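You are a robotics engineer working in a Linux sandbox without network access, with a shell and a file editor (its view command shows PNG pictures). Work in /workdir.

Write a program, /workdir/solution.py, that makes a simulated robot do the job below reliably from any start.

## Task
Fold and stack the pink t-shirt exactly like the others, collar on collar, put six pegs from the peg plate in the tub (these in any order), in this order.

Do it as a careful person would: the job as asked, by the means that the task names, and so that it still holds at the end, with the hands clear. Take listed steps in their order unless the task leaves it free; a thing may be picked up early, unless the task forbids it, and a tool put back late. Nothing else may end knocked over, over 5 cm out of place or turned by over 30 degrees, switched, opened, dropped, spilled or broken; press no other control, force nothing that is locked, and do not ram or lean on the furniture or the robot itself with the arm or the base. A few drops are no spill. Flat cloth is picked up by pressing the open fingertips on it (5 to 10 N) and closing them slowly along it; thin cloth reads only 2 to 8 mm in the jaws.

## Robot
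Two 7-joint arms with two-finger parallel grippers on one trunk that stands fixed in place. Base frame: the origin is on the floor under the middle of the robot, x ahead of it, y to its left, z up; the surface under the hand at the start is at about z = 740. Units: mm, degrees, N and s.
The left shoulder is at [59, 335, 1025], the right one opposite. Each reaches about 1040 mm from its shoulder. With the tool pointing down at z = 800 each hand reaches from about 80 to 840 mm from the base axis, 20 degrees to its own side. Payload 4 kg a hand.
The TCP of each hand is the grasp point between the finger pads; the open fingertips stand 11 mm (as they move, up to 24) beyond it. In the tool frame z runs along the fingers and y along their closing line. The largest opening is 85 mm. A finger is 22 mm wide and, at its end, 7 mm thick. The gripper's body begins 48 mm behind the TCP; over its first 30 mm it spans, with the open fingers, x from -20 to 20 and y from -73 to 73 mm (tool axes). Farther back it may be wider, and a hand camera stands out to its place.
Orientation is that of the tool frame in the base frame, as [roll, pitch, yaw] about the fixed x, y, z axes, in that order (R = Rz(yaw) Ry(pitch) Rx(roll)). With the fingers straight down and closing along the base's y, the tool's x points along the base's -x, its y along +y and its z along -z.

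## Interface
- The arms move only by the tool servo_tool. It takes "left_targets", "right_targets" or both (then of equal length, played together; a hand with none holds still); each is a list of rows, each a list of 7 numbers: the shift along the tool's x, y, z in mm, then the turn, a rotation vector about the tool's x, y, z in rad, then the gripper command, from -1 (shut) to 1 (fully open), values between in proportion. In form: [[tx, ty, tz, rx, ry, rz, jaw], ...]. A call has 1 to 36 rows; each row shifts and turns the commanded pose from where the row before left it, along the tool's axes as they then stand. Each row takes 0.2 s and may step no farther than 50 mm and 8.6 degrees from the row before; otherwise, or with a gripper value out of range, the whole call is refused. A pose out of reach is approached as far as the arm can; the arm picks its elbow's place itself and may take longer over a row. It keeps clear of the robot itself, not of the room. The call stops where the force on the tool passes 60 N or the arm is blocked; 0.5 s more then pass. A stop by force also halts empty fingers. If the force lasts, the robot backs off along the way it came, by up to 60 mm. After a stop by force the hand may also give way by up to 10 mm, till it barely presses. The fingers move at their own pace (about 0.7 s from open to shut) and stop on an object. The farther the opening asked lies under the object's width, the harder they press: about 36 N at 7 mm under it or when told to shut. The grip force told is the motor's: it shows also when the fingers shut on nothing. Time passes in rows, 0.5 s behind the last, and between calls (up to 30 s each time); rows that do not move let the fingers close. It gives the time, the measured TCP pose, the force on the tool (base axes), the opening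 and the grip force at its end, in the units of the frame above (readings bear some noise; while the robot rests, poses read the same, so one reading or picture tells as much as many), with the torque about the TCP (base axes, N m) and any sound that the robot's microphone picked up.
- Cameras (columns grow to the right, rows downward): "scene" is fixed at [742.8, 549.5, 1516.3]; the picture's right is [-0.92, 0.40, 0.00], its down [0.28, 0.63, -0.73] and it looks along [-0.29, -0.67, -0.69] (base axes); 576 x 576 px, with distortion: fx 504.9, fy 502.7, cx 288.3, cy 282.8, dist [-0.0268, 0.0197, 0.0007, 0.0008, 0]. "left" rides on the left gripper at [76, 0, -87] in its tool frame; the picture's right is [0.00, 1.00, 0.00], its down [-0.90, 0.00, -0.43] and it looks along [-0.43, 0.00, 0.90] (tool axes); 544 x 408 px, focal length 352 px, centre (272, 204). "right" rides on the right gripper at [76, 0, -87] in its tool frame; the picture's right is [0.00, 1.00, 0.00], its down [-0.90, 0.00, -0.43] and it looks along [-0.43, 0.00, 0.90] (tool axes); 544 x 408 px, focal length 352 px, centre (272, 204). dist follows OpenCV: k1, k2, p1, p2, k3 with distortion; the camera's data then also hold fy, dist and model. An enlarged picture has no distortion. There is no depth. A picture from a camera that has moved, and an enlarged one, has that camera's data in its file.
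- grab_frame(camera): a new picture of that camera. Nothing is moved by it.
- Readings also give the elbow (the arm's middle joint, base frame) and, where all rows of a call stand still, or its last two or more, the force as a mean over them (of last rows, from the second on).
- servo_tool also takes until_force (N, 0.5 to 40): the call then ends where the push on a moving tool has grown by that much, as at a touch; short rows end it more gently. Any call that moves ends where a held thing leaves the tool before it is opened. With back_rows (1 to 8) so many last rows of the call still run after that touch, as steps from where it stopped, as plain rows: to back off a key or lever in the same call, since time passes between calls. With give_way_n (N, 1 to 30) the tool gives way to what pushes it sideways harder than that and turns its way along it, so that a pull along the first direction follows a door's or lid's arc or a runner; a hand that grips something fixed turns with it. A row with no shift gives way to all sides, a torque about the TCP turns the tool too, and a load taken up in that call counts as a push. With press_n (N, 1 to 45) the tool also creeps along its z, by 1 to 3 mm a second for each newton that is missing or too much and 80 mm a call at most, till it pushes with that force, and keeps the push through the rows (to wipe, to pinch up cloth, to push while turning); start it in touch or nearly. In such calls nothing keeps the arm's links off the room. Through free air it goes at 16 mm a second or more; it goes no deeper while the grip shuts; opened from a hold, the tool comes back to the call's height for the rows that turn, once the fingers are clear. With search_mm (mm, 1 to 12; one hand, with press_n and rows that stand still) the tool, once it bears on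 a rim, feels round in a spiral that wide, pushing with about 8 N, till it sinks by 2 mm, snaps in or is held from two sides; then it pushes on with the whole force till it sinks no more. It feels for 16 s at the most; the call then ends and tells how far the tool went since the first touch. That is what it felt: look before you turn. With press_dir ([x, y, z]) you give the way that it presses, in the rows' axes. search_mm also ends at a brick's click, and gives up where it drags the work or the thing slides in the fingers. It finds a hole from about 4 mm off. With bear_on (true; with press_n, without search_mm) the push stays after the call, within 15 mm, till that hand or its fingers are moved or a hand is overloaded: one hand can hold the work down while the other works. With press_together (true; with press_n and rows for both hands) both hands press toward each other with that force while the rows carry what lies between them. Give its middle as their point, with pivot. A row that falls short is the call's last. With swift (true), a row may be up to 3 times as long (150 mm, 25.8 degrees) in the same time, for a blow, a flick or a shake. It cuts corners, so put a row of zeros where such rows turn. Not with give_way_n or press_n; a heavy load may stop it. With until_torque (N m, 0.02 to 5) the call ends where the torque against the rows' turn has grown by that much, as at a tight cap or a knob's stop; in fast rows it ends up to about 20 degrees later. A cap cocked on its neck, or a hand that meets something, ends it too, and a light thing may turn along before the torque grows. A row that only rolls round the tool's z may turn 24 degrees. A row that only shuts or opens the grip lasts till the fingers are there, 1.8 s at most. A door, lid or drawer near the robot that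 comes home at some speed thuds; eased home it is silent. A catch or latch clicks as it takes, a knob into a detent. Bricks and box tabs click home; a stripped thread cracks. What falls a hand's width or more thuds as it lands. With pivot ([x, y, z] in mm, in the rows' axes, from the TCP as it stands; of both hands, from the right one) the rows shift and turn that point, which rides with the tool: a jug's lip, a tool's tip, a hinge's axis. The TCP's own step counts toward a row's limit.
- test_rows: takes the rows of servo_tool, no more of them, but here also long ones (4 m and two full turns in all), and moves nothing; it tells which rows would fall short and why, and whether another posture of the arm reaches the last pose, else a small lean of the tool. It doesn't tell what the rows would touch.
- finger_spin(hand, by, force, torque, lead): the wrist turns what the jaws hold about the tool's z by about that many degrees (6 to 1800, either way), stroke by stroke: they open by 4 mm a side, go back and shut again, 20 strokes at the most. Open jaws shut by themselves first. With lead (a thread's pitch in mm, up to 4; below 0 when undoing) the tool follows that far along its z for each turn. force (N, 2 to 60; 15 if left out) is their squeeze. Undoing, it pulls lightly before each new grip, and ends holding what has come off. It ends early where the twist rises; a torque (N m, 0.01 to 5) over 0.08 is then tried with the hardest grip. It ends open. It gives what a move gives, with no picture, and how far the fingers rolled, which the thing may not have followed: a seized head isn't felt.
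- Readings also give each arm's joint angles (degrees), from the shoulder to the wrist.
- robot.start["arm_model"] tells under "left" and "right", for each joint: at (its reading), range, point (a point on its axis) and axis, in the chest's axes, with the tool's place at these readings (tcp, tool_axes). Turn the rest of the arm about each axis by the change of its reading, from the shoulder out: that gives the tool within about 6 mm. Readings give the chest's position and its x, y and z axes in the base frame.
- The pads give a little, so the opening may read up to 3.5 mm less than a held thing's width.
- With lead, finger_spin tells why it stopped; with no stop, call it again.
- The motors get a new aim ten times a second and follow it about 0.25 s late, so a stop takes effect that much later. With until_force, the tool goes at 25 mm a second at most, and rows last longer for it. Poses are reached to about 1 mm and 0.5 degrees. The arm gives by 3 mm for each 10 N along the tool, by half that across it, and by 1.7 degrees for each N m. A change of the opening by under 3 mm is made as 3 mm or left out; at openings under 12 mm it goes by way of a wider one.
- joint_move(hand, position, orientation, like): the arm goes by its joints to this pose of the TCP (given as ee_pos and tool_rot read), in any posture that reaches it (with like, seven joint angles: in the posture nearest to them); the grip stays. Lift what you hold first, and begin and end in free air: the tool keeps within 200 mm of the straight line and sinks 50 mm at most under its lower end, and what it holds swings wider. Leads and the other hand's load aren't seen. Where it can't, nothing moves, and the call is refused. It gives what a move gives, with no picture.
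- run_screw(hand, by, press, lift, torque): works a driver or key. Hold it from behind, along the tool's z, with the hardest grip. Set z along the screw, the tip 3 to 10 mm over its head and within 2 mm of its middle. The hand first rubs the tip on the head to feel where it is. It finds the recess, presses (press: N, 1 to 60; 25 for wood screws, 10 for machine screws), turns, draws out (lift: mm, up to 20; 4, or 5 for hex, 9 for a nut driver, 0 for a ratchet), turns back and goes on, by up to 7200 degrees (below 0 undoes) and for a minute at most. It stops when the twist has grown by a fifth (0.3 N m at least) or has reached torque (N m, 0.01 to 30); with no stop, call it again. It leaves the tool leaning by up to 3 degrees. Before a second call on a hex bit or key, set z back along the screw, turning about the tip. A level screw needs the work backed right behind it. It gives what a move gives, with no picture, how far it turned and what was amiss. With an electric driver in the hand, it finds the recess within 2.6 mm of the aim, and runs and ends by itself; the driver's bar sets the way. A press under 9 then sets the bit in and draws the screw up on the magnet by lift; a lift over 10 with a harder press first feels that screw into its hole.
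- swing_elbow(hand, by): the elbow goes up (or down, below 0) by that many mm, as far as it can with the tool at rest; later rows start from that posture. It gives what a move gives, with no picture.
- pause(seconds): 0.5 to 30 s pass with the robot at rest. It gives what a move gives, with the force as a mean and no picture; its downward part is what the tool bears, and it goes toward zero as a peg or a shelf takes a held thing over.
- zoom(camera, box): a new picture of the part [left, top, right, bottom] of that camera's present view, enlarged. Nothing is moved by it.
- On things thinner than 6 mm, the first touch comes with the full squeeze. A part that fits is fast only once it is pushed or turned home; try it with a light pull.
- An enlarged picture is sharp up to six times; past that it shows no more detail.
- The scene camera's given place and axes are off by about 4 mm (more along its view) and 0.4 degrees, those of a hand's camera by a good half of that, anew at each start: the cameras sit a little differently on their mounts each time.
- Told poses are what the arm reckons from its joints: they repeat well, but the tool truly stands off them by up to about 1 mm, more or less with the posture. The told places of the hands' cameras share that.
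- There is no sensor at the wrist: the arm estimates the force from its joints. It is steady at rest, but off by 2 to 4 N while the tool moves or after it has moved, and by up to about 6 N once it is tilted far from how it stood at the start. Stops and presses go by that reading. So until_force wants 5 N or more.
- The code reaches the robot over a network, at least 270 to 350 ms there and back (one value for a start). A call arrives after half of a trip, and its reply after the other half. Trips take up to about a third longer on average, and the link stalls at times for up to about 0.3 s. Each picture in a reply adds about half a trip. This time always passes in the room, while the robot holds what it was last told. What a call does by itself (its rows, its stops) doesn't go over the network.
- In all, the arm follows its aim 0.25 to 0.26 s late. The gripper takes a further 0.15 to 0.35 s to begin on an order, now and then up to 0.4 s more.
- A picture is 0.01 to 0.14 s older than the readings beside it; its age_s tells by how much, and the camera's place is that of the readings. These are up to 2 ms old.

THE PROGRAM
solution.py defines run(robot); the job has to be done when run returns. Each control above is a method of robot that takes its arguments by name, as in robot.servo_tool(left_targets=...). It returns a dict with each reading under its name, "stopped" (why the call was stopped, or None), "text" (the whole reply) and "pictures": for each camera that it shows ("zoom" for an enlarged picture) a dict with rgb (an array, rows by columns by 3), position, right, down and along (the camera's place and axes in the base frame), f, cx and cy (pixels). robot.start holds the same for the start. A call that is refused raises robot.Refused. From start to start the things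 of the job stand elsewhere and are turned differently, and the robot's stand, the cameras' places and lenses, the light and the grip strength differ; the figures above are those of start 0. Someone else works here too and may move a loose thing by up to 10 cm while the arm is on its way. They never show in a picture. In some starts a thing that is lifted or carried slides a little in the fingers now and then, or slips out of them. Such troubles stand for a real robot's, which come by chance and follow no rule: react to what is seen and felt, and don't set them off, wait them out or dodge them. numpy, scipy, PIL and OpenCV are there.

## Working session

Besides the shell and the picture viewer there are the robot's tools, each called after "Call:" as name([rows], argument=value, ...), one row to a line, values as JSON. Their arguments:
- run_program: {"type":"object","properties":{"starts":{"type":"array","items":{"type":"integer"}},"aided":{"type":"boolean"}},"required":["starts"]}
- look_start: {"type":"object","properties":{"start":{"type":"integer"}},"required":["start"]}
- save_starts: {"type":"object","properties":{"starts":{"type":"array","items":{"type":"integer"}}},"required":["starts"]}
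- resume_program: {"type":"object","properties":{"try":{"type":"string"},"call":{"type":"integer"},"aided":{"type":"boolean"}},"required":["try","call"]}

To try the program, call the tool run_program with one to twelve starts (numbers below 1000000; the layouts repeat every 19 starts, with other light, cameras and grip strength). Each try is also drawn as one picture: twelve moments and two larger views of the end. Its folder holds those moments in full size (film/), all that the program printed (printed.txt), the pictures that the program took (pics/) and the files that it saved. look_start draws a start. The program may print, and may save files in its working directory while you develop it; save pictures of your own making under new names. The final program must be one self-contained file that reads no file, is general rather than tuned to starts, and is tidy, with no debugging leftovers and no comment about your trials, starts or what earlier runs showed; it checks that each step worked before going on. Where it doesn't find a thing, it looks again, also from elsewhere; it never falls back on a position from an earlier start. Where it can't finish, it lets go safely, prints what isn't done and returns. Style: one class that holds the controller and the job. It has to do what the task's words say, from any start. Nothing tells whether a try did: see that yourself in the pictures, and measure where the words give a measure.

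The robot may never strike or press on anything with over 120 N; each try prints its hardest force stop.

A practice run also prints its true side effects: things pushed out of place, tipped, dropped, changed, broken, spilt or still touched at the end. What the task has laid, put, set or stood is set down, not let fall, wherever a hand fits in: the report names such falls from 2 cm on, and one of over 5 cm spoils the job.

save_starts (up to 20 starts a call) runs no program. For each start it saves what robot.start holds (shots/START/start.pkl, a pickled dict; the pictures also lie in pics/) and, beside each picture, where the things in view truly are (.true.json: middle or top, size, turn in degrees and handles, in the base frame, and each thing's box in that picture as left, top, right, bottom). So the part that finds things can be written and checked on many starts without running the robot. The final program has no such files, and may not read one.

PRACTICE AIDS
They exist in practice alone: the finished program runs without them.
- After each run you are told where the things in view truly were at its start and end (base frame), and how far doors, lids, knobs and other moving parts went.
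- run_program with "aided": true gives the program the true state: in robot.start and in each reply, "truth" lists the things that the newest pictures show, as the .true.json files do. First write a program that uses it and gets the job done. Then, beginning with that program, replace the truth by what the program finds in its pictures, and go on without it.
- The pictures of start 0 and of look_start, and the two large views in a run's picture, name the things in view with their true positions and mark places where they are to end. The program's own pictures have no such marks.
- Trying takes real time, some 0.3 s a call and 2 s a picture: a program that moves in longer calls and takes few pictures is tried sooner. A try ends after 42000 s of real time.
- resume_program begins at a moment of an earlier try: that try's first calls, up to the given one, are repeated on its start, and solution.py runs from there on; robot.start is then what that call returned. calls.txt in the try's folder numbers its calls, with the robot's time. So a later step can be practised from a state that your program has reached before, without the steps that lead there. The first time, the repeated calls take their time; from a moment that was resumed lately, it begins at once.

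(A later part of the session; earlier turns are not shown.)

Call:
run_program(starts=[0,1,2,3,4,5,6,7,8,9,10,11], aided=true)

```text
start 0: the program ran to its end; ended at 35 s after 15 calls; force stops 0; side effects: none; picture: runs/009_start0/film.png
truly, at the start (base frame, mm): pink t-shirt middle [868.0, -22.0, 772.0], its own corners (two of the hem, then the upper outer ends) [[947.0, -19.0, 741.0], [875.0, -26.0, 741.0], [820.0, 77.0, 741.0], [922.0, -100.0, 741.0]], the middle of its top edge [784.0, 2.0, 745.0], 20% lying open; peg middle [449.0, 68.0, 752.0], turned -159.0 degrees; tub top [640.0, 22.0, 744.0], turned -6.0 degrees; peg middle [443.0, 107.0, 752.0], turned 18.0 degrees; peg middle [497.0, -36.0, 752.0], turned 21.0 degrees; peg middle [476.0, -3.0, 752.0], turned -161.0 degrees; peg middle [470.0, 36.0, 752.0], turned 25.0 degrees; peg middle [422.0, 139.0, 752.0], turned -156.0 degrees; grooved post middle [600.0, 315.0, 829.0], turned -90.0 degrees; grooved post middle [600.0, 365.0, 829.0], turned -90.0 degrees; corner knob middle [520.0, 310.0, 752.0], turned -90.0 degrees; grooved post middle [600.0, 415.0, 829.0], turned -90.0 degrees; peg plate middle [460.0, 52.0, 745.0], turned -159.0 degrees; corner knob middle [520.0, 365.0, 752.0], turned -90.0 degrees; top frame middle [400.0, 320.0, 745.0], turned -90.0 degrees; tub middle [640.0, 22.0, 778.0], turned -6.0 degrees
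truly, at the end (base frame, mm): pink t-shirt middle [868.0, -22.0, 772.0], its own corners (two of the hem, then the upper outer ends) [[947.0, -19.0, 741.0], [875.0, -26.0, 741.0], [820.0, 77.0, 741.0], [922.0, -100.0, 741.0]], the middle of its top edge [784.0, 2.0, 745.0], 20% lying open; peg middle [449.0, 68.0, 752.0], turned -159.0 degrees; tub top [640.0, 22.0, 744.0], turned -6.0 degrees; peg middle [443.0, 107.0, 752.0], turned 18.0 degrees; peg middle [497.0, -36.0, 752.0], turned 21.0 degrees; peg middle [476.0, -3.0, 752.0], turned -161.0 degrees; peg middle [470.0, 36.0, 752.0], turned 25.0 degrees; peg middle [422.0, 139.0, 752.0], turned -156.0 degrees; tub middle [640.0, 22.0, 778.0], turned -6.0 degrees; peg plate middle [460.0, 52.0, 745.0], turned -159.0 degrees; grooved post middle [600.0, 315.0, 829.0], turned -90.0 degrees

start 1: the program ran to its end; ended at 34 s after 13 calls; force stops 0; side effects: none; picture: runs/009_start1/film.png
truly, at the start (base frame, mm): pink t-shirt middle [765.0, -65.0, 772.0], its own corners (two of the hem, then the upper outer ends) [[844.0, -64.0, 741.0], [771.0, -69.0, 741.0], [719.0, 36.0, 741.0], [817.0, -144.0, 741.0]], the middle of its top edge [682.0, -39.0, 745.0], 21% lying open; peg middle [393.0, -45.0, 752.0], turned -165.0 degrees; tub top [590.0, -16.0, 744.0], turned -11.0 degrees; peg middle [389.0, -6.0, 752.0], turned 18.0 degrees; peg middle [412.0, -79.0, 752.0], turned 21.0 degrees; peg middle [365.0, 66.0, 752.0], turned 16.0 degrees; peg middle [345.0, 100.0, 752.0], turned -162.0 degrees; peg middle [369.0, 27.0, 752.0], turned -158.0 degrees; grooved post middle [550.0, 315.0, 829.0], turned -90.0 degrees; grooved post middle [550.0, 365.0, 829.0], turned -90.0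 degrees; corner knob middle [470.0, 310.0, 752.0], turned -90.0 degrees; grooved post middle [550.0, 415.0, 829.0], turned -90.0 degrees; corner knob middle [470.0, 365.0, 752.0], turned -90.0 degrees; top frame middle [350.0, 320.0, 745.0], turned -90.0 degrees; corner knob middle [470.0, 420.0, 752.0], turned -90.0 degrees; tub middle [590.0, -16.0, 778.0], turned -11.0 degrees
truly, at the end (base frame, mm): pink t-shirt middle [765.0, -65.0, 772.0], its own corners (two of the hem, then the upper outer ends) [[844.0, -64.0, 741.0], [771.0, -69.0, 741.0], [719.0, 36.0, 741.0], [817.0, -144.0, 741.0]], the middle of its top edge [682.0, -39.0, 745.0], 21% lying open; peg middle [393.0, -45.0, 752.0], turned -165.0 degrees; tub top [590.0, -16.0, 744.0], turned -11.0 degrees; peg middle [389.0, -6.0, 752.0], turned 18.0 degrees; peg middle [412.0, -79.0, 752.0], turned 21.0 degrees; peg middle [365.0, 66.0, 752.0], turned 16.0 degrees; peg middle [345.0, 100.0, 752.0], turned -162.0 degrees; peg middle [369.0, 27.0, 752.0], turned -158.0 degrees; tub middle [590.0, -16.0, 778.0], turned -11.0 degrees; peg plate middle [379.0, 10.0, 745.0], turned 18.0 degrees; grooved post middle [550.0, 315.0, 829.0], turned -90.0 degrees

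start 2: the program ran to its end; ended at 34 s after 13 calls; force stops 0; side effects: none; picture: runs/009_start2/film.png
truly, at the start (base frame, mm): pink t-shirt middle [784.0, 12.0, 772.0], its own corners (two of the hem, then the upper outer ends) [[863.0, 19.0, 741.0], [791.0, 9.0, 741.0], [732.0, 109.0, 741.0], [842.0, -63.0, 741.0]], the middle of its top edge [700.0, 32.0, 745.0], 21% lying open; peg middle [317.0, -100.0, 752.0], turned -17.0 degrees; tub top [597.0, 16.0, 744.0], turned 7.0 degrees; peg middle [348.0, 10.0, 752.0], turned 164.0 degrees; peg middle [374.0, 81.0, 752.0], turned 160.0 degrees; peg middle [323.0, -62.0, 752.0], turned 157.0 degrees; peg middle [343.0, -29.0, 752.0], turned -20.0 degrees; peg middle [368.0, 43.0, 752.0], turned -22.0 degrees; grooved post middle [550.0, 315.0, 829.0], turned -90.0 degrees; grooved post middle [550.0, 365.0, 829.0], turned -90.0 degrees; corner knob middle [470.0, 310.0, 752.0], turned -90.0 degrees; tub middle [597.0, 16.0, 778.0], turned 7.0 degrees; grooved post middle [550.0, 415.0, 829.0], turned -90.0 degrees; top frame middle [350.0, 320.0, 745.0], turned -90.0 degrees; peg plate middle [346.0, -10.0, 745.0], turned -20.0 degrees; corner knob middle [470.0, 365.0, 752.0], turned -90.0 degrees
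truly, at the end (base frame, mm): pink t-shirt middle [784.0, 12.0, 772.0], its own corners (two of the hem, then the upper outer ends) [[863.0, 19.0, 741.0], [791.0, 9.0, 741.0], [732.0, 109.0, 741.0], [842.0, -63.0, 741.0]], the middle of its top edge [700.0, 32.0, 745.0], 21% lying open; peg middle [317.0, -100.0, 752.0], turned -17.0 degrees; tub top [597.0, 16.0, 744.0], turned 7.0 degrees; peg middle [348.0, 10.0, 752.0], turned 164.0 degrees; peg middle [374.0, 81.0, 752.0], turned 160.0 degrees; peg middle [323.0, -62.0, 752.0], turned 157.0 degrees; peg middle [343.0, -29.0, 752.0], turned -20.0 degrees; peg middle [368.0, 43.0, 752.0], turned -22.0 degrees; tub middle [597.0, 16.0, 778.0], turned 7.0 degrees; peg plate middle [346.0, -10.0, 745.0], turned -20.0 degrees; grooved post middle [550.0, 315.0, 829.0], turned -90.0 degrees

start 3: the program ran to its end; ended at 35 s after 13 calls; force stops 0; side effects: none; picture: runs/009_start3/film.png
truly, at the start (base frame, mm): pink t-shirt middle [829.0, 50.0, 772.0], its own corners (two of the hem, then the upper outer ends) [[908.0, 52.0, 741.0], [835.0, 46.0, 741.0], [782.0, 150.0, 741.0], [881.0, -29.0, 741.0]], the middle of its top edge [746.0, 75.0, 745.0], 20% lying open; peg middle [448.0, -13.0, 752.0], turned 7.0 degrees; tub top [640.0, 90.0, 744.0], turned 3.0 degrees; peg middle [452.0, -88.0, 752.0], turned 3.0 degrees; peg middle [434.0, 101.0, 752.0], turned -174.0 degrees; peg middle [438.0, 25.0, 752.0], turned -177.0 degrees; peg middle [442.0, -51.0, 752.0], turned -179.0 degrees; peg middle [444.0, 63.0, 752.0], turned 0.0 degrees; grooved post middle [600.0, 365.0, 829.0], turned -90.0 degrees; grooved post middle [600.0, 415.0, 829.0], turned -90.0 degrees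; corner knob middle [520.0, 360.0, 752.0], turned -90.0 degrees; grooved post middle [600.0, 465.0, 829.0], turned -90.0 degrees; top frame middle [400.0, 370.0, 745.0], turned -90.0 degrees; corner knob middle [520.0, 415.0, 752.0], turned -90.0 degrees; tub middle [640.0, 90.0, 778.0], turned 3.0 degrees; peg plate middle [443.0, 6.0, 745.0], turned -177.0 degrees
truly, at the end (base frame, mm): pink t-shirt middle [829.0, 50.0, 772.0], its own corners (two of the hem, then the upper outer ends) [[908.0, 52.0, 741.0], [835.0, 46.0, 741.0], [782.0, 150.0, 741.0], [881.0, -29.0, 741.0]], the middle of its top edge [746.0, 75.0, 745.0], 20% lying open; peg middle [448.0, -13.0, 752.0], turned 7.0 degrees; tub top [640.0, 90.0, 744.0], turned 3.0 degrees; peg middle [452.0, -88.0, 752.0], turned 3.0 degrees; peg middle [434.0, 101.0, 752.0], turned -174.0 degrees; peg middle [438.0, 25.0, 752.0], turned -177.0 degrees; peg middle [442.0, -51.0, 752.0], turned -179.0 degrees; peg middle [444.0, 63.0, 752.0], turned 0.0 degrees; tub middle [640.0, 90.0, 778.0], turned 3.0 degrees; peg plate middle [443.0, 6.0, 745.0], turned -177.0 degrees; grooved post middle [600.0, 365.0, 829.0], turned -90.0 degrees

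start 4: the program ran to its end; ended at 37 s after 14 calls; force stops 0; side effects: none; picture: runs/009_start4/film.png
truly, at the start (base frame, mm): pink t-shirt middle [737.0, 227.0, 772.0], its own corners (two of the hem, then the upper outer ends) [[816.0, 216.0, 741.0], [743.0, 222.0, 741.0], [708.0, 333.0, 741.0], [776.0, 140.0, 741.0]], the middle of its top edge [659.0, 265.0, 745.0], 21% lying open; peg middle [352.0, 322.0, 752.0], turned 167.0 degrees; tub top [537.0, 312.0, 744.0], turned -1.0 degrees; peg middle [335.0, 248.0, 752.0], turned 171.0 degrees; peg middle [318.0, 174.0, 752.0], turned 164.0 degrees; peg middle [334.0, 209.0, 752.0], turned -13.0 degrees; peg middle [351.0, 283.0, 752.0], turned -15.0 degrees; peg middle [317.0, 135.0, 752.0], turned -10.0 degrees; grooved post middle [500.0, 565.0, 829.0], turned -90.0 degrees; grooved post middle [500.0, 615.0, 829.0], turned -90.0 degrees; grooved post middle [500.0, 665.0, 829.0], turned -90.0 degrees; corner knob middle [420.0, 560.0, 752.0], turned -90.0 degrees; peg plate middle [335.0, 228.0, 745.0], turned -13.0 degrees; corner knob middle [420.0, 615.0, 752.0], turned -90.0 degrees; tub middle [537.0, 312.0, 778.0], turned -1.0 degrees; top frame middle [300.0, 570.0, 745.0], turned -90.0 degrees
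truly, at the end (base frame, mm): pink t-shirt middle [737.0, 227.0, 772.0], its own corners (two of the hem, then the upper outer ends) [[816.0, 216.0, 741.0], [743.0, 222.0, 741.0], [708.0, 333.0, 741.0], [776.0, 140.0, 741.0]], the middle of its top edge [659.0, 265.0, 745.0], 21% lying open; peg middle [352.0, 322.0, 752.0], turned 167.0 degrees; tub top [537.0, 312.0, 744.0], turned -1.0 degrees; peg middle [335.0, 248.0, 752.0], turned 171.0 degrees; peg middle [318.0, 174.0, 752.0], turned 164.0 degrees; peg middle [334.0, 209.0, 752.0], turned -13.0 degrees; peg middle [351.0, 283.0, 752.0], turned -15.0 degrees; peg middle [317.0, 135.0, 752.0], turned -10.0 degrees; tub middle [537.0, 312.0, 778.0], turned -1.0 degrees; peg plate middle [335.0, 228.0, 745.0], turned -13.0 degrees; folded blue t-shirt middle [366.0, -434.0, 775.0], turned -83.0 degrees; grooved post middle [500.0, 565.0, 829.0], turned -90.0 degrees; folded yellow t-shirt middle [378.0, -424.0, 754.0], turned -85.0 degrees; clothes tray middle [371.0, -429.0, 746.0], turned -84.0 degrees

start 5: the program ran to its end; ended at 36 s after 14 calls; force stops 0; side effects: none; picture: runs/009_start5/film.png
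truly, at the start (base frame, mm): pink t-shirt middle [833.0, 338.0, 772.0], its own corners (two of the hem, then the upper outer ends) [[913.0, 337.0, 741.0], [840.0, 334.0, 741.0], [791.0, 440.0, 741.0], [883.0, 257.0, 741.0]], the middle of its top edge [751.0, 367.0, 745.0], 20% lying open; peg middle [414.0, 311.0, 752.0], turned -168.0 degrees; peg middle [378.0, 459.0, 752.0], turned -163.0 degrees; peg middle [413.0, 350.0, 752.0], turned 18.0 degrees; peg middle [395.0, 424.0, 752.0], turned 11.0 degrees; peg middle [431.0, 276.0, 752.0], turned 14.0 degrees; peg middle [396.0, 385.0, 752.0], turned -166.0 degrees; peg plate middle [405.0, 367.0, 745.0], turned -166.0 degrees; top frame middle [400.0, 670.0, 745.0], turned -90.0 degrees; grooved post middle [600.0, 665.0, 829.0], turned -90.0 degrees; corner knob middle [520.0, 660.0, 752.0], turned -90.0 degrees; grooved post middle [600.0, 715.0, 829.0], turned -90.0 degrees; corner knob middle [520.0, 715.0, 752.0], turned -90.0 degrees; tub middle [643.0, 406.0, 778.0], turned -13.0 degrees; grooved post middle [600.0, 765.0, 829.0], turned -90.0 degrees; corner knob middle [520.0, 770.0, 752.0], turned -90.0 degrees
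truly, at the end (base frame, mm): pink t-shirt middle [833.0, 338.0, 772.0], its own corners (two of the hem, then the upper outer ends) [[913.0, 337.0, 741.0], [840.0, 334.0, 741.0], [791.0, 440.0, 741.0], [883.0, 257.0, 741.0]], the middle of its top edge [751.0, 367.0, 745.0], 20% lying open; peg middle [414.0, 311.0, 752.0], turned -168.0 degrees; tub top [643.0, 406.0, 744.0], turned -13.0 degrees; peg middle [378.0, 459.0, 752.0], turned -163.0 degrees; peg middle [413.0, 350.0, 752.0], turned 18.0 degrees; peg middle [395.0, 424.0, 752.0], turned 11.0 degrees; peg middle [431.0, 276.0, 752.0], turned 14.0 degrees; peg middle [396.0, 385.0, 752.0], turned -166.0 degrees; tub middle [643.0, 406.0, 778.0], turned -13.0 degrees; peg plate middle [405.0, 367.0, 745.0], turned -166.0 degrees; grooved post middle [600.0, 665.0, 829.0], turned -90.0 degrees; folded blue t-shirt middle [492.0, -399.0, 775.0], turned -112.0 degrees

start 6: the program ran to its end; ended at 33 s after 13 calls; force stops 0; side effects: none; picture: runs/009_start6/film.png
truly, at the start (base frame, mm): pink t-shirt middle [934.0, -155.0, 772.0], its own corners (two of the hem, then the upper outer ends) [[1012.0, -140.0, 741.0], [941.0, -158.0, 741.0], [872.0, -64.0, 741.0], [999.0, -224.0, 741.0]], the middle of its top edge [848.0, -144.0, 745.0], 21% lying open; peg middle [468.0, -137.0, 752.0], turned -1.0 degrees; peg middle [461.0, -213.0, 752.0], turned -5.0 degrees; peg middle [456.0, -174.0, 752.0], turned 173.0 degrees; peg middle [475.0, -61.0, 752.0], turned -8.0 degrees; peg middle [470.0, -23.0, 752.0], turned 178.0 degrees; peg middle [463.0, -98.0, 752.0], turned 175.0 degrees; top frame middle [500.0, 170.0, 745.0], turned -90.0 degrees; grooved post middle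 [700.0, 165.0, 829.0], turned -90.0 degrees; corner knob middle [620.0, 160.0, 752.0], turned -90.0 degrees; peg plate middle [465.0, -118.0, 745.0], turned 175.0 degrees; grooved post middle [700.0, 215.0, 829.0], turned -90.0 degrees; corner knob middle [620.0, 215.0, 752.0], turned -90.0 degrees; grooved post middle [700.0, 265.0, 829.0], turned -90.0 degrees; corner knob middle [620.0, 270.0, 752.0], turned -90.0 degrees
truly, at the end (base frame, mm): pink t-shirt middle [934.0, -155.0, 772.0], its own corners (two of the hem, then the upper outer ends) [[1012.0, -140.0, 741.0], [941.0, -158.0, 741.0], [872.0, -64.0, 741.0], [999.0, -224.0, 741.0]], the middle of its top edge [848.0, -144.0, 745.0], 21% lying open; peg middle [468.0, -137.0, 752.0], turned -1.0 degrees; tub top [741.0, -193.0, 744.0], turned -13.0 degrees; peg middle [461.0, -213.0, 752.0], turned -5.0 degrees; peg middle [456.0, -174.0, 752.0], turned 173.0 degrees; peg middle [475.0, -61.0, 752.0], turned -8.0 degrees; peg middle [470.0, -23.0, 752.0], turned 178.0 degrees; peg middle [463.0, -98.0, 752.0], turned 175.0 degrees; tub middle [741.0, -193.0, 778.0], turned -13.0 degrees; peg plate middle [465.0, -118.0, 745.0], turned 175.0 degrees; grooved post middle [700.0, 165.0, 829.0], turned -90.0 degrees

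start 7: the program ran to its end; ended at 37 s after 14 calls; force stops 0; side effects: none; picture: runs/009_start7/film.png
truly, at the start (base frame, mm): pink t-shirt middle [768.0, 307.0, 772.0], its own corners (two of the hem, then the upper outer ends) [[847.0, 314.0, 741.0], [775.0, 303.0, 741.0], [715.0, 403.0, 741.0], [826.0, 232.0, 741.0]], the middle of its top edge [684.0, 326.0, 745.0], 21% lying open; peg middle [321.0, 401.0, 752.0], turned -174.0 degrees; peg middle [349.0, 213.0, 752.0], turned 9.0 degrees; peg middle [333.0, 364.0, 752.0], turned 4.0 degrees; peg middle [341.0, 289.0, 752.0], turned 6.0 degrees; peg middle [329.0, 325.0, 752.0], turned -170.0 degrees; peg middle [337.0, 250.0, 752.0], turned -177.0 degrees; grooved post middle [550.0, 615.0, 829.0], turned -90.0 degrees; grooved post middle [550.0, 665.0, 829.0], turned -90.0 degrees; corner knob middle [470.0, 610.0, 752.0], turned -90.0 degrees; grooved post middle [550.0, 715.0, 829.0], turned -90.0 degrees; top frame middle [350.0, 620.0, 745.0], turned -90.0 degrees; corner knob middle [470.0, 665.0, 752.0], turned -90.0 degrees; peg plate middle [335.0, 307.0, 745.0], turned 6.0 degrees; tub middle [601.0, 249.0, 778.0], turned -1.0 degrees; corner knob middle [470.0, 720.0, 752.0], turned -90.0 degrees
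truly, at the end (base frame, mm): pink t-shirt middle [768.0, 307.0, 772.0], its own corners (two of the hem, then the upper outer ends) [[847.0, 314.0, 741.0], [775.0, 303.0, 741.0], [715.0, 403.0, 741.0], [826.0, 232.0, 741.0]], the middle of its top edge [684.0, 326.0, 745.0], 21% lying open; peg middle [321.0, 401.0, 752.0], turned -174.0 degrees; tub top [601.0, 249.0, 744.0], turned -1.0 degrees; peg middle [349.0, 213.0, 752.0], turned 9.0 degrees; peg middle [333.0, 364.0, 752.0], turned 4.0 degrees; peg middle [341.0, 289.0, 752.0], turned 6.0 degrees; peg middle [329.0, 325.0, 752.0], turned -170.0 degrees; peg middle [337.0, 250.0, 752.0], turned -177.0 degrees; tub middle [601.0, 249.0, 778.0], turned -1.0 degrees; peg plate middle [335.0, 307.0, 745.0], turned 6.0 degrees; grooved post middle [550.0, 615.0, 829.0], turned -90.0 degrees; folded blue t-shirt middle [397.0, -391.0, 775.0], turned -101.0 degrees

start 8: the program ran to its end; ended at 39 s after 14 calls; force stops 0; side effects: none; picture: runs/009_start8/film.png
truly, at the start (base frame, mm): pink t-shirt middle [839.0, 165.0, 772.0], its own corners (two of the hem, then the upper outer ends) [[915.0, 188.0, 741.0], [847.0, 163.0, 741.0], [768.0, 250.0, 741.0], [911.0, 103.0, 741.0]], the middle of its top edge [752.0, 168.0, 745.0], 20% lying open; peg middle [440.0, 227.0, 752.0], turned 164.0 degrees; tub top [643.0, 143.0, 744.0], turned 10.0 degrees; peg middle [414.0, 155.0, 752.0], turned 157.0 degrees; peg middle [409.0, 117.0, 752.0], turned -17.0 degrees; peg middle [460.0, 260.0, 752.0], turned -22.0 degrees; peg middle [465.0, 298.0, 752.0], turned 160.0 degrees; peg middle [434.0, 188.0, 752.0], turned -20.0 degrees; grooved post middle [600.0, 465.0, 829.0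], turned -90.0 degrees; grooved post middle [600.0, 515.0, 829.0], turned -90.0 degrees; corner knob middle [520.0, 460.0, 752.0], turned -90.0 degrees; grooved post middle [600.0, 565.0, 829.0], turned -90.0 degrees; corner knob middle [520.0, 515.0, 752.0], turned -90.0 degrees; top frame middle [400.0, 470.0, 745.0], turned -90.0 degrees; peg plate middle [437.0, 208.0, 745.0], turned -20.0 degrees; corner knob middle [520.0, 570.0, 752.0], turned -90.0 degrees
truly, at the end (base frame, mm): pink t-shirt middle [839.0, 165.0, 772.0], its own corners (two of the hem, then the upper outer ends) [[915.0, 188.0, 741.0], [847.0, 163.0, 741.0], [768.0, 250.0, 741.0], [911.0, 103.0, 741.0]], the middle of its top edge [752.0, 168.0, 745.0], 20% lying open; peg middle [440.0, 227.0, 752.0], turned 164.0 degrees; tub top [643.0, 143.0, 744.0], turned 10.0 degrees; peg middle [414.0, 155.0, 752.0], turned 157.0 degrees; peg middle [409.0, 117.0, 752.0], turned -17.0 degrees; peg middle [460.0, 260.0, 752.0], turned -22.0 degrees; peg middle [465.0, 298.0, 752.0], turned 160.0 degrees; peg middle [434.0, 188.0, 752.0], turned -20.0 degrees; tub middle [643.0, 143.0, 778.0], turned 10.0 degrees; peg plate middle [437.0, 208.0, 745.0], turned -20.0 degrees; folded blue t-shirt middle [450.0, -540.0, 775.0], turned -90.0 degrees; folded yellow t-shirt middle [460.0, -538.0, 754.0], turned -93.0 degrees; clothes tray middle [455.0, -536.0, 746.0], turned -92.0 degrees; grooved post middle [600.0, 465.0, 829.0], turned -90.0 degrees

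start 9: the program ran to its end; ended at 35 s after 13 calls; force stops 0; side effects: none; picture: runs/009_start9/film.png
truly, at the start (base frame, mm): pink t-shirt middle [794.0, 76.0, 772.0], its own corners (two of the hem, then the upper outer ends) [[873.0, 68.0, 741.0], [800.0, 71.0, 741.0], [759.0, 180.0, 741.0], [837.0, -9.0, 741.0]], the middle of its top edge [714.0, 110.0, 745.0], 21% lying open; peg middle [371.0, 106.0, 752.0], turned -12.0 degrees; tub top [591.0, 47.0, 744.0], turned 4.0 degrees; peg middle [345.0, -6.0, 752.0], turned 169.0 degrees; peg middle [347.0, -44.0, 752.0], turned -9.0 degrees; peg middle [359.0, 31.0, 752.0], turned -5.0 degrees; peg middle [369.0, 144.0, 752.0], turned 174.0 degrees; peg middle [357.0, 69.0, 752.0], turned 171.0 degrees; grooved post middle [550.0, 415.0, 829.0], turned -90.0 degrees; grooved post middle [550.0, 465.0, 829.0], turned -90.0 degrees; tub middle [591.0, 47.0, 778.0], turned 4.0 degrees; corner knob middle [470.0, 410.0, 752.0], turned -90.0 degrees; grooved post middle [550.0, 515.0, 829.0], turned -90.0 degrees; corner knob middle [470.0, 465.0, 752.0], turned -90.0 degrees; top frame middle [350.0, 420.0, 745.0], turned -90.0 degrees; leaflet middle [819.0, -290.0, 873.0], turned -90.0 degrees
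truly, at the end (base frame, mm): pink t-shirt middle [794.0, 76.0, 772.0], its own corners (two of the hem, then the upper outer ends) [[873.0, 68.0, 741.0], [800.0, 71.0, 741.0], [759.0, 180.0, 741.0], [837.0, -9.0, 741.0]], the middle of its top edge [714.0, 110.0, 745.0], 21% lying open; peg middle [371.0, 106.0, 752.0], turned -12.0 degrees; tub top [591.0, 47.0, 744.0], turned 4.0 degrees; peg middle [345.0, -6.0, 752.0], turned 169.0 degrees; peg middle [347.0, -44.0, 752.0], turned -9.0 degrees; peg middle [359.0, 31.0, 752.0], turned -5.0 degrees; peg middle [369.0, 144.0, 752.0], turned 174.0 degrees; peg middle [357.0, 69.0, 752.0], turned 171.0 degrees; tub middle [591.0, 47.0, 778.0], turned 4.0 degrees; peg plate middle [358.0, 50.0, 745.0], turned 171.0 degrees; grooved post middle [550.0, 415.0, 829.0], turned -90.0 degrees

start 10: the program ran to its end; ended at 31 s after 14 calls; force stops 0; side effects: none; picture: runs/009_start10/film.png
truly, at the start (base frame, mm): pink t-shirt middle [749.0, 424.0, 772.0], its own corners (two of the hem, then the upper outer ends) [[828.0, 427.0, 741.0], [756.0, 420.0, 741.0], [701.0, 523.0, 741.0], [803.0, 346.0, 741.0]], the middle of its top edge [665.0, 447.0, 745.0], 21% lying open; peg middle [369.0, 451.0, 752.0], turned -34.0 degrees; tub top [552.0, 426.0, 744.0], turned 1.0 degrees; peg middle [292.0, 320.0, 752.0], turned -31.0 degrees; peg middle [331.0, 385.0, 752.0], turned -27.0 degrees; peg middle [305.0, 356.0, 752.0], turned 147.0 degrees; peg middle [382.0, 487.0, 752.0], turned 152.0 degrees; peg middle [343.0, 422.0, 752.0], turned 149.0 degrees; grooved post middle [500.0, 765.0, 829.0], turned -90.0 degrees; tub middle [552.0, 426.0, 778.0], turned 1.0 degrees; grooved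 post middle [500.0, 815.0, 829.0], turned -90.0 degrees; corner knob middle [420.0, 760.0, 752.0], turned -90.0 degrees; peg plate middle [337.0, 403.0, 745.0], turned 149.0 degrees; corner knob middle [420.0, 815.0, 752.0], turned -90.0 degrees; top frame middle [300.0, 770.0, 745.0], turned -90.0 degrees; folded blue t-shirt middle [364.0, -213.0, 775.0], turned -89.0 degrees
truly, at the end (base frame, mm): pink t-shirt middle [749.0, 424.0, 772.0], its own corners (two of the hem, then the upper outer ends) [[828.0, 427.0, 741.0], [756.0, 420.0, 741.0], [701.0, 523.0, 741.0], [803.0, 346.0, 741.0]], the middle of its top edge [665.0, 447.0, 745.0], 21% lying open; peg middle [369.0, 451.0, 752.0], turned -34.0 degrees; tub top [552.0, 426.0, 744.0], turned 1.0 degrees; peg middle [292.0, 320.0, 752.0], turned -31.0 degrees; peg middle [331.0, 385.0, 752.0], turned -27.0 degrees; peg middle [305.0, 356.0, 752.0], turned 147.0 degrees; peg middle [382.0, 487.0, 752.0], turned 152.0 degrees; peg middle [343.0, 422.0, 752.0], turned 149.0 degrees; tub middle [552.0, 426.0, 778.0], turned 1.0 degrees; peg plate middle [337.0, 403.0, 745.0], turned 149.0 degrees; grooved post middle [500.0, 765.0, 829.0], turned -90.0 degrees

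start 11: the program ran to its end; ended at 31 s after 13 calls; force stops 0; side effects: none; picture: runs/009_start11/film.png
truly, at the start (base frame, mm): pink t-shirt middle [843.0, -287.0, 772.0], its own corners (two of the hem, then the upper outer ends) [[919.0, -264.0, 741.0], [851.0, -289.0, 741.0], [772.0, -202.0, 741.0], [914.0, -349.0, 741.0]], the middle of its top edge [756.0, -284.0, 745.0], 20% lying open; peg middle [405.0, -319.0, 752.0], turned 13.0 degrees; tub top [635.0, -279.0, 744.0], turned -5.0 degrees; peg middle [391.0, -244.0, 752.0], turned 10.0 degrees; peg middle [362.0, -134.0, 752.0], turned -170.0 degrees; peg middle [376.0, -208.0, 752.0], turned -166.0 degrees; peg middle [390.0, -283.0, 752.0], turned -173.0 degrees; peg middle [377.0, -169.0, 752.0], turned 8.0 degrees; grooved post middle [600.0, 65.0, 829.0], turned -90.0 degrees; grooved post middle [600.0, 115.0, 829.0], turned -90.0 degrees; grooved post middle [600.0, 165.0, 829.0], turned -90.0 degrees; corner knob middle [520.0, 60.0, 752.0], turned -90.0 degrees; corner knob middle [520.0, 115.0, 752.0], turned -90.0 degrees; top frame middle [400.0, 70.0, 745.0], turned -90.0 degrees; corner knob middle [520.0, 170.0, 752.0], turned -90.0 degrees; folded blue t-shirt middle [468.0, -902.0, 775.0], turned -66.0 degrees
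truly, at the end (base frame, mm): pink t-shirt middle [843.0, -287.0, 772.0], its own corners (two of the hem, then the upper outer ends) [[919.0, -264.0, 741.0], [851.0, -289.0, 741.0], [772.0, -202.0, 741.0], [914.0, -349.0, 741.0]], the middle of its top edge [756.0, -284.0, 745.0], 20% lying open; peg middle [405.0, -319.0, 752.0], turned 13.0 degrees; tub top [635.0, -279.0, 744.0], turned -5.0 degrees; peg middle [391.0, -244.0, 752.0], turned 10.0 degrees; peg middle [362.0, -134.0, 752.0], turned -170.0 degrees; peg middle [376.0, -208.0, 752.0], turned -166.0 degrees; peg middle [390.0, -283.0, 752.0], turned -173.0 degrees; peg middle [377.0, -169.0, 752.0], turned 8.0 degrees; tub middle [635.0, -279.0, 778.0], turned -5.0 degrees; peg plate middle [383.0, -226.0, 745.0], turned 10.0 degrees; grooved post middle [600.0, 65.0, 829.0], turned -90.0 degrees
```

Call:
run_program(starts=[12,13,14,15,16,17,18], aided=true)

```text
start 12: the program ran to its end; ended at 34 s after 13 calls; force stops 0; side effects: none; picture: runs/010_start12/film.png
truly, at the start (base frame, mm): pink t-shirt middle [801.0, 7.0, 772.0], its own corners (two of the hem, then the upper outer ends) [[880.0, 4.0, 741.0], [807.0, 3.0, 741.0], [762.0, 111.0, 741.0], [848.0, -75.0, 741.0]], the middle of its top edge [720.0, 39.0, 745.0], 21% lying open; peg middle [438.0, -24.0, 752.0], turned -169.0 degrees; tub top [593.0, -9.0, 744.0], turned 0.0 degrees; peg middle [421.0, 89.0, 752.0], turned 10.0 degrees; peg middle [404.0, 125.0, 752.0], turned -164.0 degrees; peg middle [438.0, 15.0, 752.0], turned 17.0 degrees; peg middle [455.0, -59.0, 752.0], turned 13.0 degrees; peg middle [421.0, 51.0, 752.0], turned -167.0 degrees; grooved post middle [550.0, 315.0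, 829.0], turned -90.0 degrees; grooved post middle [550.0, 365.0, 829.0], turned -90.0 degrees; corner knob middle [470.0, 310.0, 752.0], turned -90.0 degrees; grooved post middle [550.0, 415.0, 829.0], turned -90.0 degrees; corner knob middle [470.0, 365.0, 752.0], turned -90.0 degrees; peg plate middle [430.0, 33.0, 745.0], turned -167.0 degrees; tub middle [593.0, -9.0, 778.0], turned 0.0 degrees; top frame middle [350.0, 320.0, 745.0], turned -90.0 degrees
truly, at the end (base frame, mm): pink t-shirt middle [801.0, 7.0, 772.0], its own corners (two of the hem, then the upper outer ends) [[880.0, 4.0, 741.0], [807.0, 3.0, 741.0], [762.0, 111.0, 741.0], [848.0, -75.0, 741.0]], the middle of its top edge [720.0, 39.0, 745.0], 21% lying open; peg middle [438.0, -24.0, 752.0], turned -169.0 degrees; tub top [593.0, -9.0, 744.0], turned 0.0 degrees; peg middle [421.0, 89.0, 752.0], turned 10.0 degrees; peg middle [404.0, 125.0, 752.0], turned -164.0 degrees; peg middle [438.0, 15.0, 752.0], turned 17.0 degrees; peg middle [455.0, -59.0, 752.0], turned 13.0 degrees; peg middle [421.0, 51.0, 752.0], turned -167.0 degrees; peg plate middle [430.0, 33.0, 745.0], turned -167.0 degrees; tub middle [593.0, -9.0, 778.0], turned 0.0 degrees; grooved post middle [550.0, 315.0, 829.0], turned -90.0 degrees

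start 13: the program ran to its end; ended at 34 s after 13 calls; force stops 0; side effects: none; picture: runs/010_start13/film.png
truly, at the start (base frame, mm): pink t-shirt middle [807.0, -11.0, 772.0], its own corners (two of the hem, then the upper outer ends) [[887.0, -12.0, 741.0], [814.0, -15.0, 741.0], [765.0, 91.0, 741.0], [857.0, -91.0, 741.0]], the middle of its top edge [725.0, 17.0, 745.0], 21% lying open; peg middle [386.0, 28.0, 752.0], turned 67.0 degrees; tub top [585.0, 1.0, 744.0], turned -5.0 degrees; peg middle [418.0, 5.0, 752.0], turned -116.0 degrees; peg middle [348.0, 36.0, 752.0], turned -109.0 degrees; peg middle [456.0, -2.0, 752.0], turned 70.0 degrees; peg middle [316.0, 58.0, 752.0], turned 65.0 degrees; peg middle [278.0, 66.0, 752.0], turned -113.0 degrees; grooved post middle [550.0, 315.0, 829.0], turned -90.0 degrees; grooved post middle [550.0, 365.0, 829.0], turned -90.0 degrees; grooved post middle [550.0, 415.0, 829.0], turned -90.0 degrees; corner knob middle [470.0, 310.0, 752.0], turned -90.0 degrees; corner knob middle [470.0, 365.0, 752.0], turned -90.0 degrees; top frame middle [350.0, 320.0, 745.0], turned -90.0 degrees; tub middle [585.0, 1.0, 778.0], turned -5.0 degrees; corner knob middle [470.0, 420.0, 752.0], turned -90.0 degrees
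truly, at the end (base frame, mm): pink t-shirt middle [807.0, -11.0, 772.0], its own corners (two of the hem, then the upper outer ends) [[887.0, -12.0, 741.0], [814.0, -15.0, 741.0], [765.0, 91.0, 741.0], [857.0, -91.0, 741.0]], the middle of its top edge [725.0, 17.0, 745.0], 21% lying open; peg middle [386.0, 28.0, 752.0], turned 67.0 degrees; tub top [585.0, 1.0, 744.0], turned -5.0 degrees; peg middle [418.0, 5.0, 752.0], turned -116.0 degrees; peg middle [348.0, 36.0, 752.0], turned -109.0 degrees; peg middle [456.0, -2.0, 752.0], turned 70.0 degrees; peg middle [316.0, 58.0, 752.0], turned 65.0 degrees; peg middle [278.0, 66.0, 752.0], turned -113.0 degrees; tub middle [585.0, 1.0, 778.0], turned -5.0 degrees; peg plate middle [367.0, 32.0, 745.0], turned 67.0 degrees; grooved post middle [550.0, 315.0, 829.0], turned -90.0 degrees

start 14: the program ran to its end; ended at 33 s after 13 calls; force stops 0; side effects: none; picture: runs/010_start14/film.png
truly, at the start (base frame, mm): pink t-shirt middle [864.0, 110.0, 772.0], its own corners (two of the hem, then the upper outer ends) [[943.0, 112.0, 741.0], [870.0, 106.0, 741.0], [818.0, 210.0, 741.0], [916.0, 31.0, 741.0]], the middle of its top edge [781.0, 135.0, 745.0], 20% lying open; peg middle [497.0, 196.0, 752.0], turned 135.0 degrees; tub top [646.0, 44.0, 744.0], turned -8.0 degrees; peg middle [443.0, 142.0, 752.0], turned 139.0 degrees; peg middle [389.0, 88.0, 752.0], turned 132.0 degrees; peg middle [368.0, 56.0, 752.0], turned -42.0 degrees; peg middle [422.0, 109.0, 752.0], turned -45.0 degrees; peg middle [475.0, 163.0, 752.0], turned -47.0 degrees; grooved post middle [600.0, 415.0, 829.0], turned -90.0 degrees; grooved post middle [600.0, 465.0, 829.0], turned -90.0 degrees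; corner knob middle [520.0, 410.0, 752.0], turned -90.0 degrees; top frame middle [400.0, 420.0, 745.0], turned -90.0 degrees; corner knob middle [520.0, 465.0, 752.0], turned -90.0 degrees; grooved post middle [600.0, 515.0, 829.0], turned -90.0 degrees; peg plate middle [432.0, 126.0, 745.0], turned -45.0 degrees; corner knob middle [520.0, 520.0, 752.0], turned -90.0 degrees
truly, at the end (base frame, mm): pink t-shirt middle [864.0, 110.0, 772.0], its own corners (two of the hem, then the upper outer ends) [[943.0, 112.0, 741.0], [870.0, 106.0, 741.0], [818.0, 210.0, 741.0], [916.0, 31.0, 741.0]], the middle of its top edge [781.0, 135.0, 745.0], 20% lying open; peg middle [497.0, 196.0, 752.0], turned 135.0 degrees; tub top [646.0, 44.0, 744.0], turned -8.0 degrees; peg middle [443.0, 142.0, 752.0], turned 139.0 degrees; peg middle [389.0, 88.0, 752.0], turned 132.0 degrees; peg middle [368.0, 56.0, 752.0], turned -42.0 degrees; peg middle [422.0, 109.0, 752.0], turned -45.0 degrees; peg middle [475.0, 163.0, 752.0], turned -47.0 degrees; peg plate middle [432.0, 126.0, 745.0], turned -45.0 degrees; tub middle [646.0, 44.0, 778.0], turned -8.0 degrees; grooved post middle [600.0, 415.0, 829.0], turned -90.0 degrees

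start 15: the program ran to its end; ended at 33 s after 13 calls; force stops 0; side effects: none; picture: runs/010_start15/film.png
truly, at the start (base frame, mm): pink t-shirt middle [903.0, 109.0, 772.0], its own corners (two of the hem, then the upper outer ends) [[981.0, 100.0, 741.0], [909.0, 104.0, 741.0], [870.0, 214.0, 741.0], [944.0, 24.0, 741.0]], the middle of its top edge [823.0, 144.0, 745.0], 21% lying open; peg middle [420.0, 173.0, 752.0], turned 41.0 degrees; peg middle [524.0, 62.0, 752.0], turned 46.0 degrees; peg middle [472.0, 117.0, 752.0], turned 43.0 degrees; peg middle [388.0, 195.0, 752.0], turned -137.0 degrees; peg middle [492.0, 84.0, 752.0], turned -140.0 degrees; peg middle [440.0, 139.0, 752.0], turned -133.0 degrees; grooved post middle [650.0, 415.0, 829.0], turned -90.0 degrees; top frame middle [450.0, 420.0, 745.0], turned -90.0 degrees; grooved post middle [650.0, 465.0, 829.0], turned -90.0 degrees; corner knob middle [570.0, 410.0, 752.0], turned -90.0 degrees; peg plate middle [456.0, 128.0, 745.0], turned 43.0 degrees; corner knob middle [570.0, 465.0, 752.0], turned -90.0 degrees; grooved post middle [650.0, 515.0, 829.0], turned -90.0 degrees; corner knob middle [570.0, 520.0, 752.0], turned -90.0 degrees; tub middle [690.0, 129.0, 778.0], turned -9.0 degrees
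truly, at the end (base frame, mm): pink t-shirt middle [903.0, 109.0, 772.0], its own corners (two of the hem, then the upper outer ends) [[981.0, 100.0, 741.0], [909.0, 104.0, 741.0], [870.0, 214.0, 741.0], [944.0, 24.0, 741.0]], the middle of its top edge [823.0, 144.0, 745.0], 21% lying open; peg middle [420.0, 173.0, 752.0], turned 41.0 degrees; tub top [690.0, 129.0, 744.0], turned -9.0 degrees; peg middle [524.0, 62.0, 752.0], turned 46.0 degrees; peg middle [472.0, 117.0, 752.0], turned 43.0 degrees; peg middle [388.0, 195.0, 752.0], turned -137.0 degrees; peg middle [492.0, 84.0, 752.0], turned -140.0 degrees; peg middle [440.0, 139.0, 752.0], turned -133.0 degrees; tub middle [690.0, 129.0, 778.0], turned -9.0 degrees; peg plate middle [456.0, 128.0, 745.0], turned 43.0 degrees; grooved post middle [650.0, 415.0, 829.0], turned -90.0 degrees

start 16: the program ran to its end; ended at 32 s after 13 calls; force stops 0; side effects: none; picture: runs/010_start16/film.png
truly, at the start (base frame, mm): pink t-shirt middle [774.0, 98.0, 772.0], its own corners (two of the hem, then the upper outer ends) [[852.0, 108.0, 741.0], [781.0, 95.0, 741.0], [717.0, 194.0, 741.0], [834.0, 26.0, 741.0]], the middle of its top edge [688.0, 115.0, 745.0], 20% lying open; peg middle [344.0, 8.0, 752.0], turned -179.0 degrees; tub top [579.0, 161.0, 744.0], turned -21.0 degrees; peg middle [345.0, 123.0, 752.0], turned 0.0 degrees; peg middle [354.0, -29.0, 752.0], turned 3.0 degrees; peg middle [349.0, 47.0, 752.0], turned 7.0 degrees; peg middle [335.0, 160.0, 752.0], turned -174.0 degrees; peg middle [339.0, 84.0, 752.0], turned -177.0 degrees; grooved post middle [550.0, 415.0, 829.0], turned -90.0 degrees; grooved post middle [550.0, 465.0, 829.0], turned -90.0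 degrees; tub middle [579.0, 161.0, 778.0], turned -21.0 degrees; corner knob middle [470.0, 410.0, 752.0], turned -90.0 degrees; grooved post middle [550.0, 515.0, 829.0], turned -90.0 degrees; corner knob middle [470.0, 465.0, 752.0], turned -90.0 degrees; top frame middle [350.0, 420.0, 745.0], turned -90.0 degrees; corner knob middle [470.0, 520.0, 752.0], turned -90.0 degrees
truly, at the end (base frame, mm): pink t-shirt middle [774.0, 98.0, 772.0], its own corners (two of the hem, then the upper outer ends) [[852.0, 108.0, 741.0], [781.0, 95.0, 741.0], [717.0, 194.0, 741.0], [834.0, 26.0, 741.0]], the middle of its top edge [688.0, 115.0, 745.0], 20% lying open; peg middle [344.0, 8.0, 752.0], turned -179.0 degrees; tub top [579.0, 161.0, 744.0], turned -21.0 degrees; peg middle [345.0, 123.0, 752.0], turned 0.0 degrees; peg middle [354.0, -29.0, 752.0], turned 3.0 degrees; peg middle [349.0, 47.0, 752.0], turned 7.0 degrees; peg middle [335.0, 160.0, 752.0], turned -174.0 degrees; peg middle [339.0, 84.0, 752.0], turned -177.0 degrees; tub middle [579.0, 161.0, 778.0], turned -21.0 degrees; peg plate middle [344.0, 66.0, 745.0], turned -177.0 degrees; grooved post middle [550.0, 415.0, 829.0], turned -90.0 degrees

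start 17: the program ran to its end; ended at 32 s after 13 calls; force stops 0; side effects: none; picture: runs/010_start17/film.png
truly, at the start (base frame, mm): pink t-shirt middle [892.0, 7.0, 772.0], its own corners (two of the hem, then the upper outer ends) [[967.0, 33.0, 741.0], [899.0, 5.0, 741.0], [816.0, 87.0, 741.0], [966.0, -52.0, 741.0]], the middle of its top edge [805.0, 5.0, 745.0], 21% lying open; peg middle [496.0, -32.0, 752.0], turned 130.0 degrees; tub top [703.0, 63.0, 744.0], turned -1.0 degrees; peg middle [470.0, -61.0, 752.0], turned -54.0 degrees; peg middle [408.0, -105.0, 752.0], turned -51.0 degrees; peg middle [558.0, 12.0, 752.0], turned 126.0 degrees; peg middle [531.0, -16.0, 752.0], turned -56.0 degrees; peg middle [434.0, -77.0, 752.0], turned 123.0 degrees; grooved post middle [650.0, 315.0, 829.0], turned -90.0 degrees; grooved post middle [650.0, 365.0, 829.0], turned -90.0 degrees; corner knob middle [570.0, 310.0, 752.0], turned -90.0 degrees; top frame middle [450.0, 320.0, 745.0], turned -90.0 degrees; corner knob middle [570.0, 365.0, 752.0], turned -90.0 degrees; grooved post middle [650.0, 415.0, 829.0], turned -90.0 degrees; tub middle [703.0, 63.0, 778.0], turned -1.0 degrees; corner knob middle [570.0, 420.0, 752.0], turned -90.0 degrees
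truly, at the end (base frame, mm): pink t-shirt middle [892.0, 7.0, 772.0], its own corners (two of the hem, then the upper outer ends) [[967.0, 33.0, 741.0], [899.0, 5.0, 741.0], [816.0, 87.0, 741.0], [966.0, -52.0, 741.0]], the middle of its top edge [805.0, 5.0, 745.0], 21% lying open; peg middle [496.0, -32.0, 752.0], turned 130.0 degrees; tub top [703.0, 63.0, 744.0], turned -1.0 degrees; peg middle [470.0, -61.0, 752.0], turned -54.0 degrees; peg middle [408.0, -105.0, 752.0], turned -51.0 degrees; peg middle [558.0, 12.0, 752.0], turned 126.0 degrees; peg middle [531.0, -16.0, 752.0], turned -56.0 degrees; peg middle [434.0, -77.0, 752.0], turned 123.0 degrees; tub middle [703.0, 63.0, 778.0], turned -1.0 degrees; peg plate middle [483.0, -47.0, 745.0], turned -54.0 degrees; grooved post middle [650.0, 315.0, 829.0], turned -90.0 degrees

start 18: the program ran to its end; ended at 33 s after 13 calls; force stops 0; side effects: none; picture: runs/010_start18/film.png
truly, at the start (base frame, mm): pink t-shirt middle [844.0, 43.0, 772.0], its own corners (two of the hem, then the upper outer ends) [[921.0, 62.0, 741.0], [851.0, 40.0, 741.0], [777.0, 130.0, 741.0], [912.0, -23.0, 741.0]], the middle of its top edge [757.0, 49.0, 745.0], 21% lying open; peg middle [385.0, -14.0, 752.0], turned 129.0 degrees; peg middle [476.0, 54.0, 752.0], turned -52.0 degrees; peg middle [419.0, 4.0, 752.0], turned -45.0 degrees; peg middle [361.0, -45.0, 752.0], turned -49.0 degrees; peg middle [500.0, 85.0, 752.0], turned 134.0 degrees; peg middle [442.0, 35.0, 752.0], turned 131.0 degrees; grooved post middle [600.0, 365.0, 829.0], turned -90.0 degrees; grooved post middle [600.0, 415.0, 829.0], turned -90.0 degrees; grooved post middle [600.0, 465.0, 829.0], turned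 -90.0 degrees; corner knob middle [520.0, 360.0, 752.0], turned -90.0 degrees; corner knob middle [520.0, 415.0, 752.0], turned -90.0 degrees; top frame middle [400.0, 370.0, 745.0], turned -90.0 degrees; corner knob middle [520.0, 470.0, 752.0], turned -90.0 degrees; peg plate middle [430.0, 20.0, 745.0], turned 131.0 degrees; tub middle [643.0, -17.0, 778.0], turned 8.0 degrees
truly, at the end (base frame, mm): pink t-shirt middle [844.0, 43.0, 772.0], its own corners (two of the hem, then the upper outer ends) [[921.0, 62.0, 741.0], [851.0, 40.0, 741.0], [777.0, 130.0, 741.0], [912.0, -23.0, 741.0]], the middle of its top edge [757.0, 49.0, 745.0], 21% lying open; peg middle [385.0, -14.0, 752.0], turned 129.0 degrees; tub top [643.0, -17.0, 744.0], turned 8.0 degrees; peg middle [476.0, 54.0, 752.0], turned -52.0 degrees; peg middle [419.0, 4.0, 752.0], turned -45.0 degrees; peg middle [361.0, -45.0, 752.0], turned -49.0 degrees; peg middle [500.0, 85.0, 752.0], turned 134.0 degrees; peg middle [442.0, 35.0, 752.0], turned 131.0 degrees; tub middle [643.0, -17.0, 778.0], turned 8.0 degrees; peg plate middle [430.0, 20.0, 745.0], turned 131.0 degrees; grooved post middle [600.0, 365.0, 829.0], turned -90.0 degrees
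```

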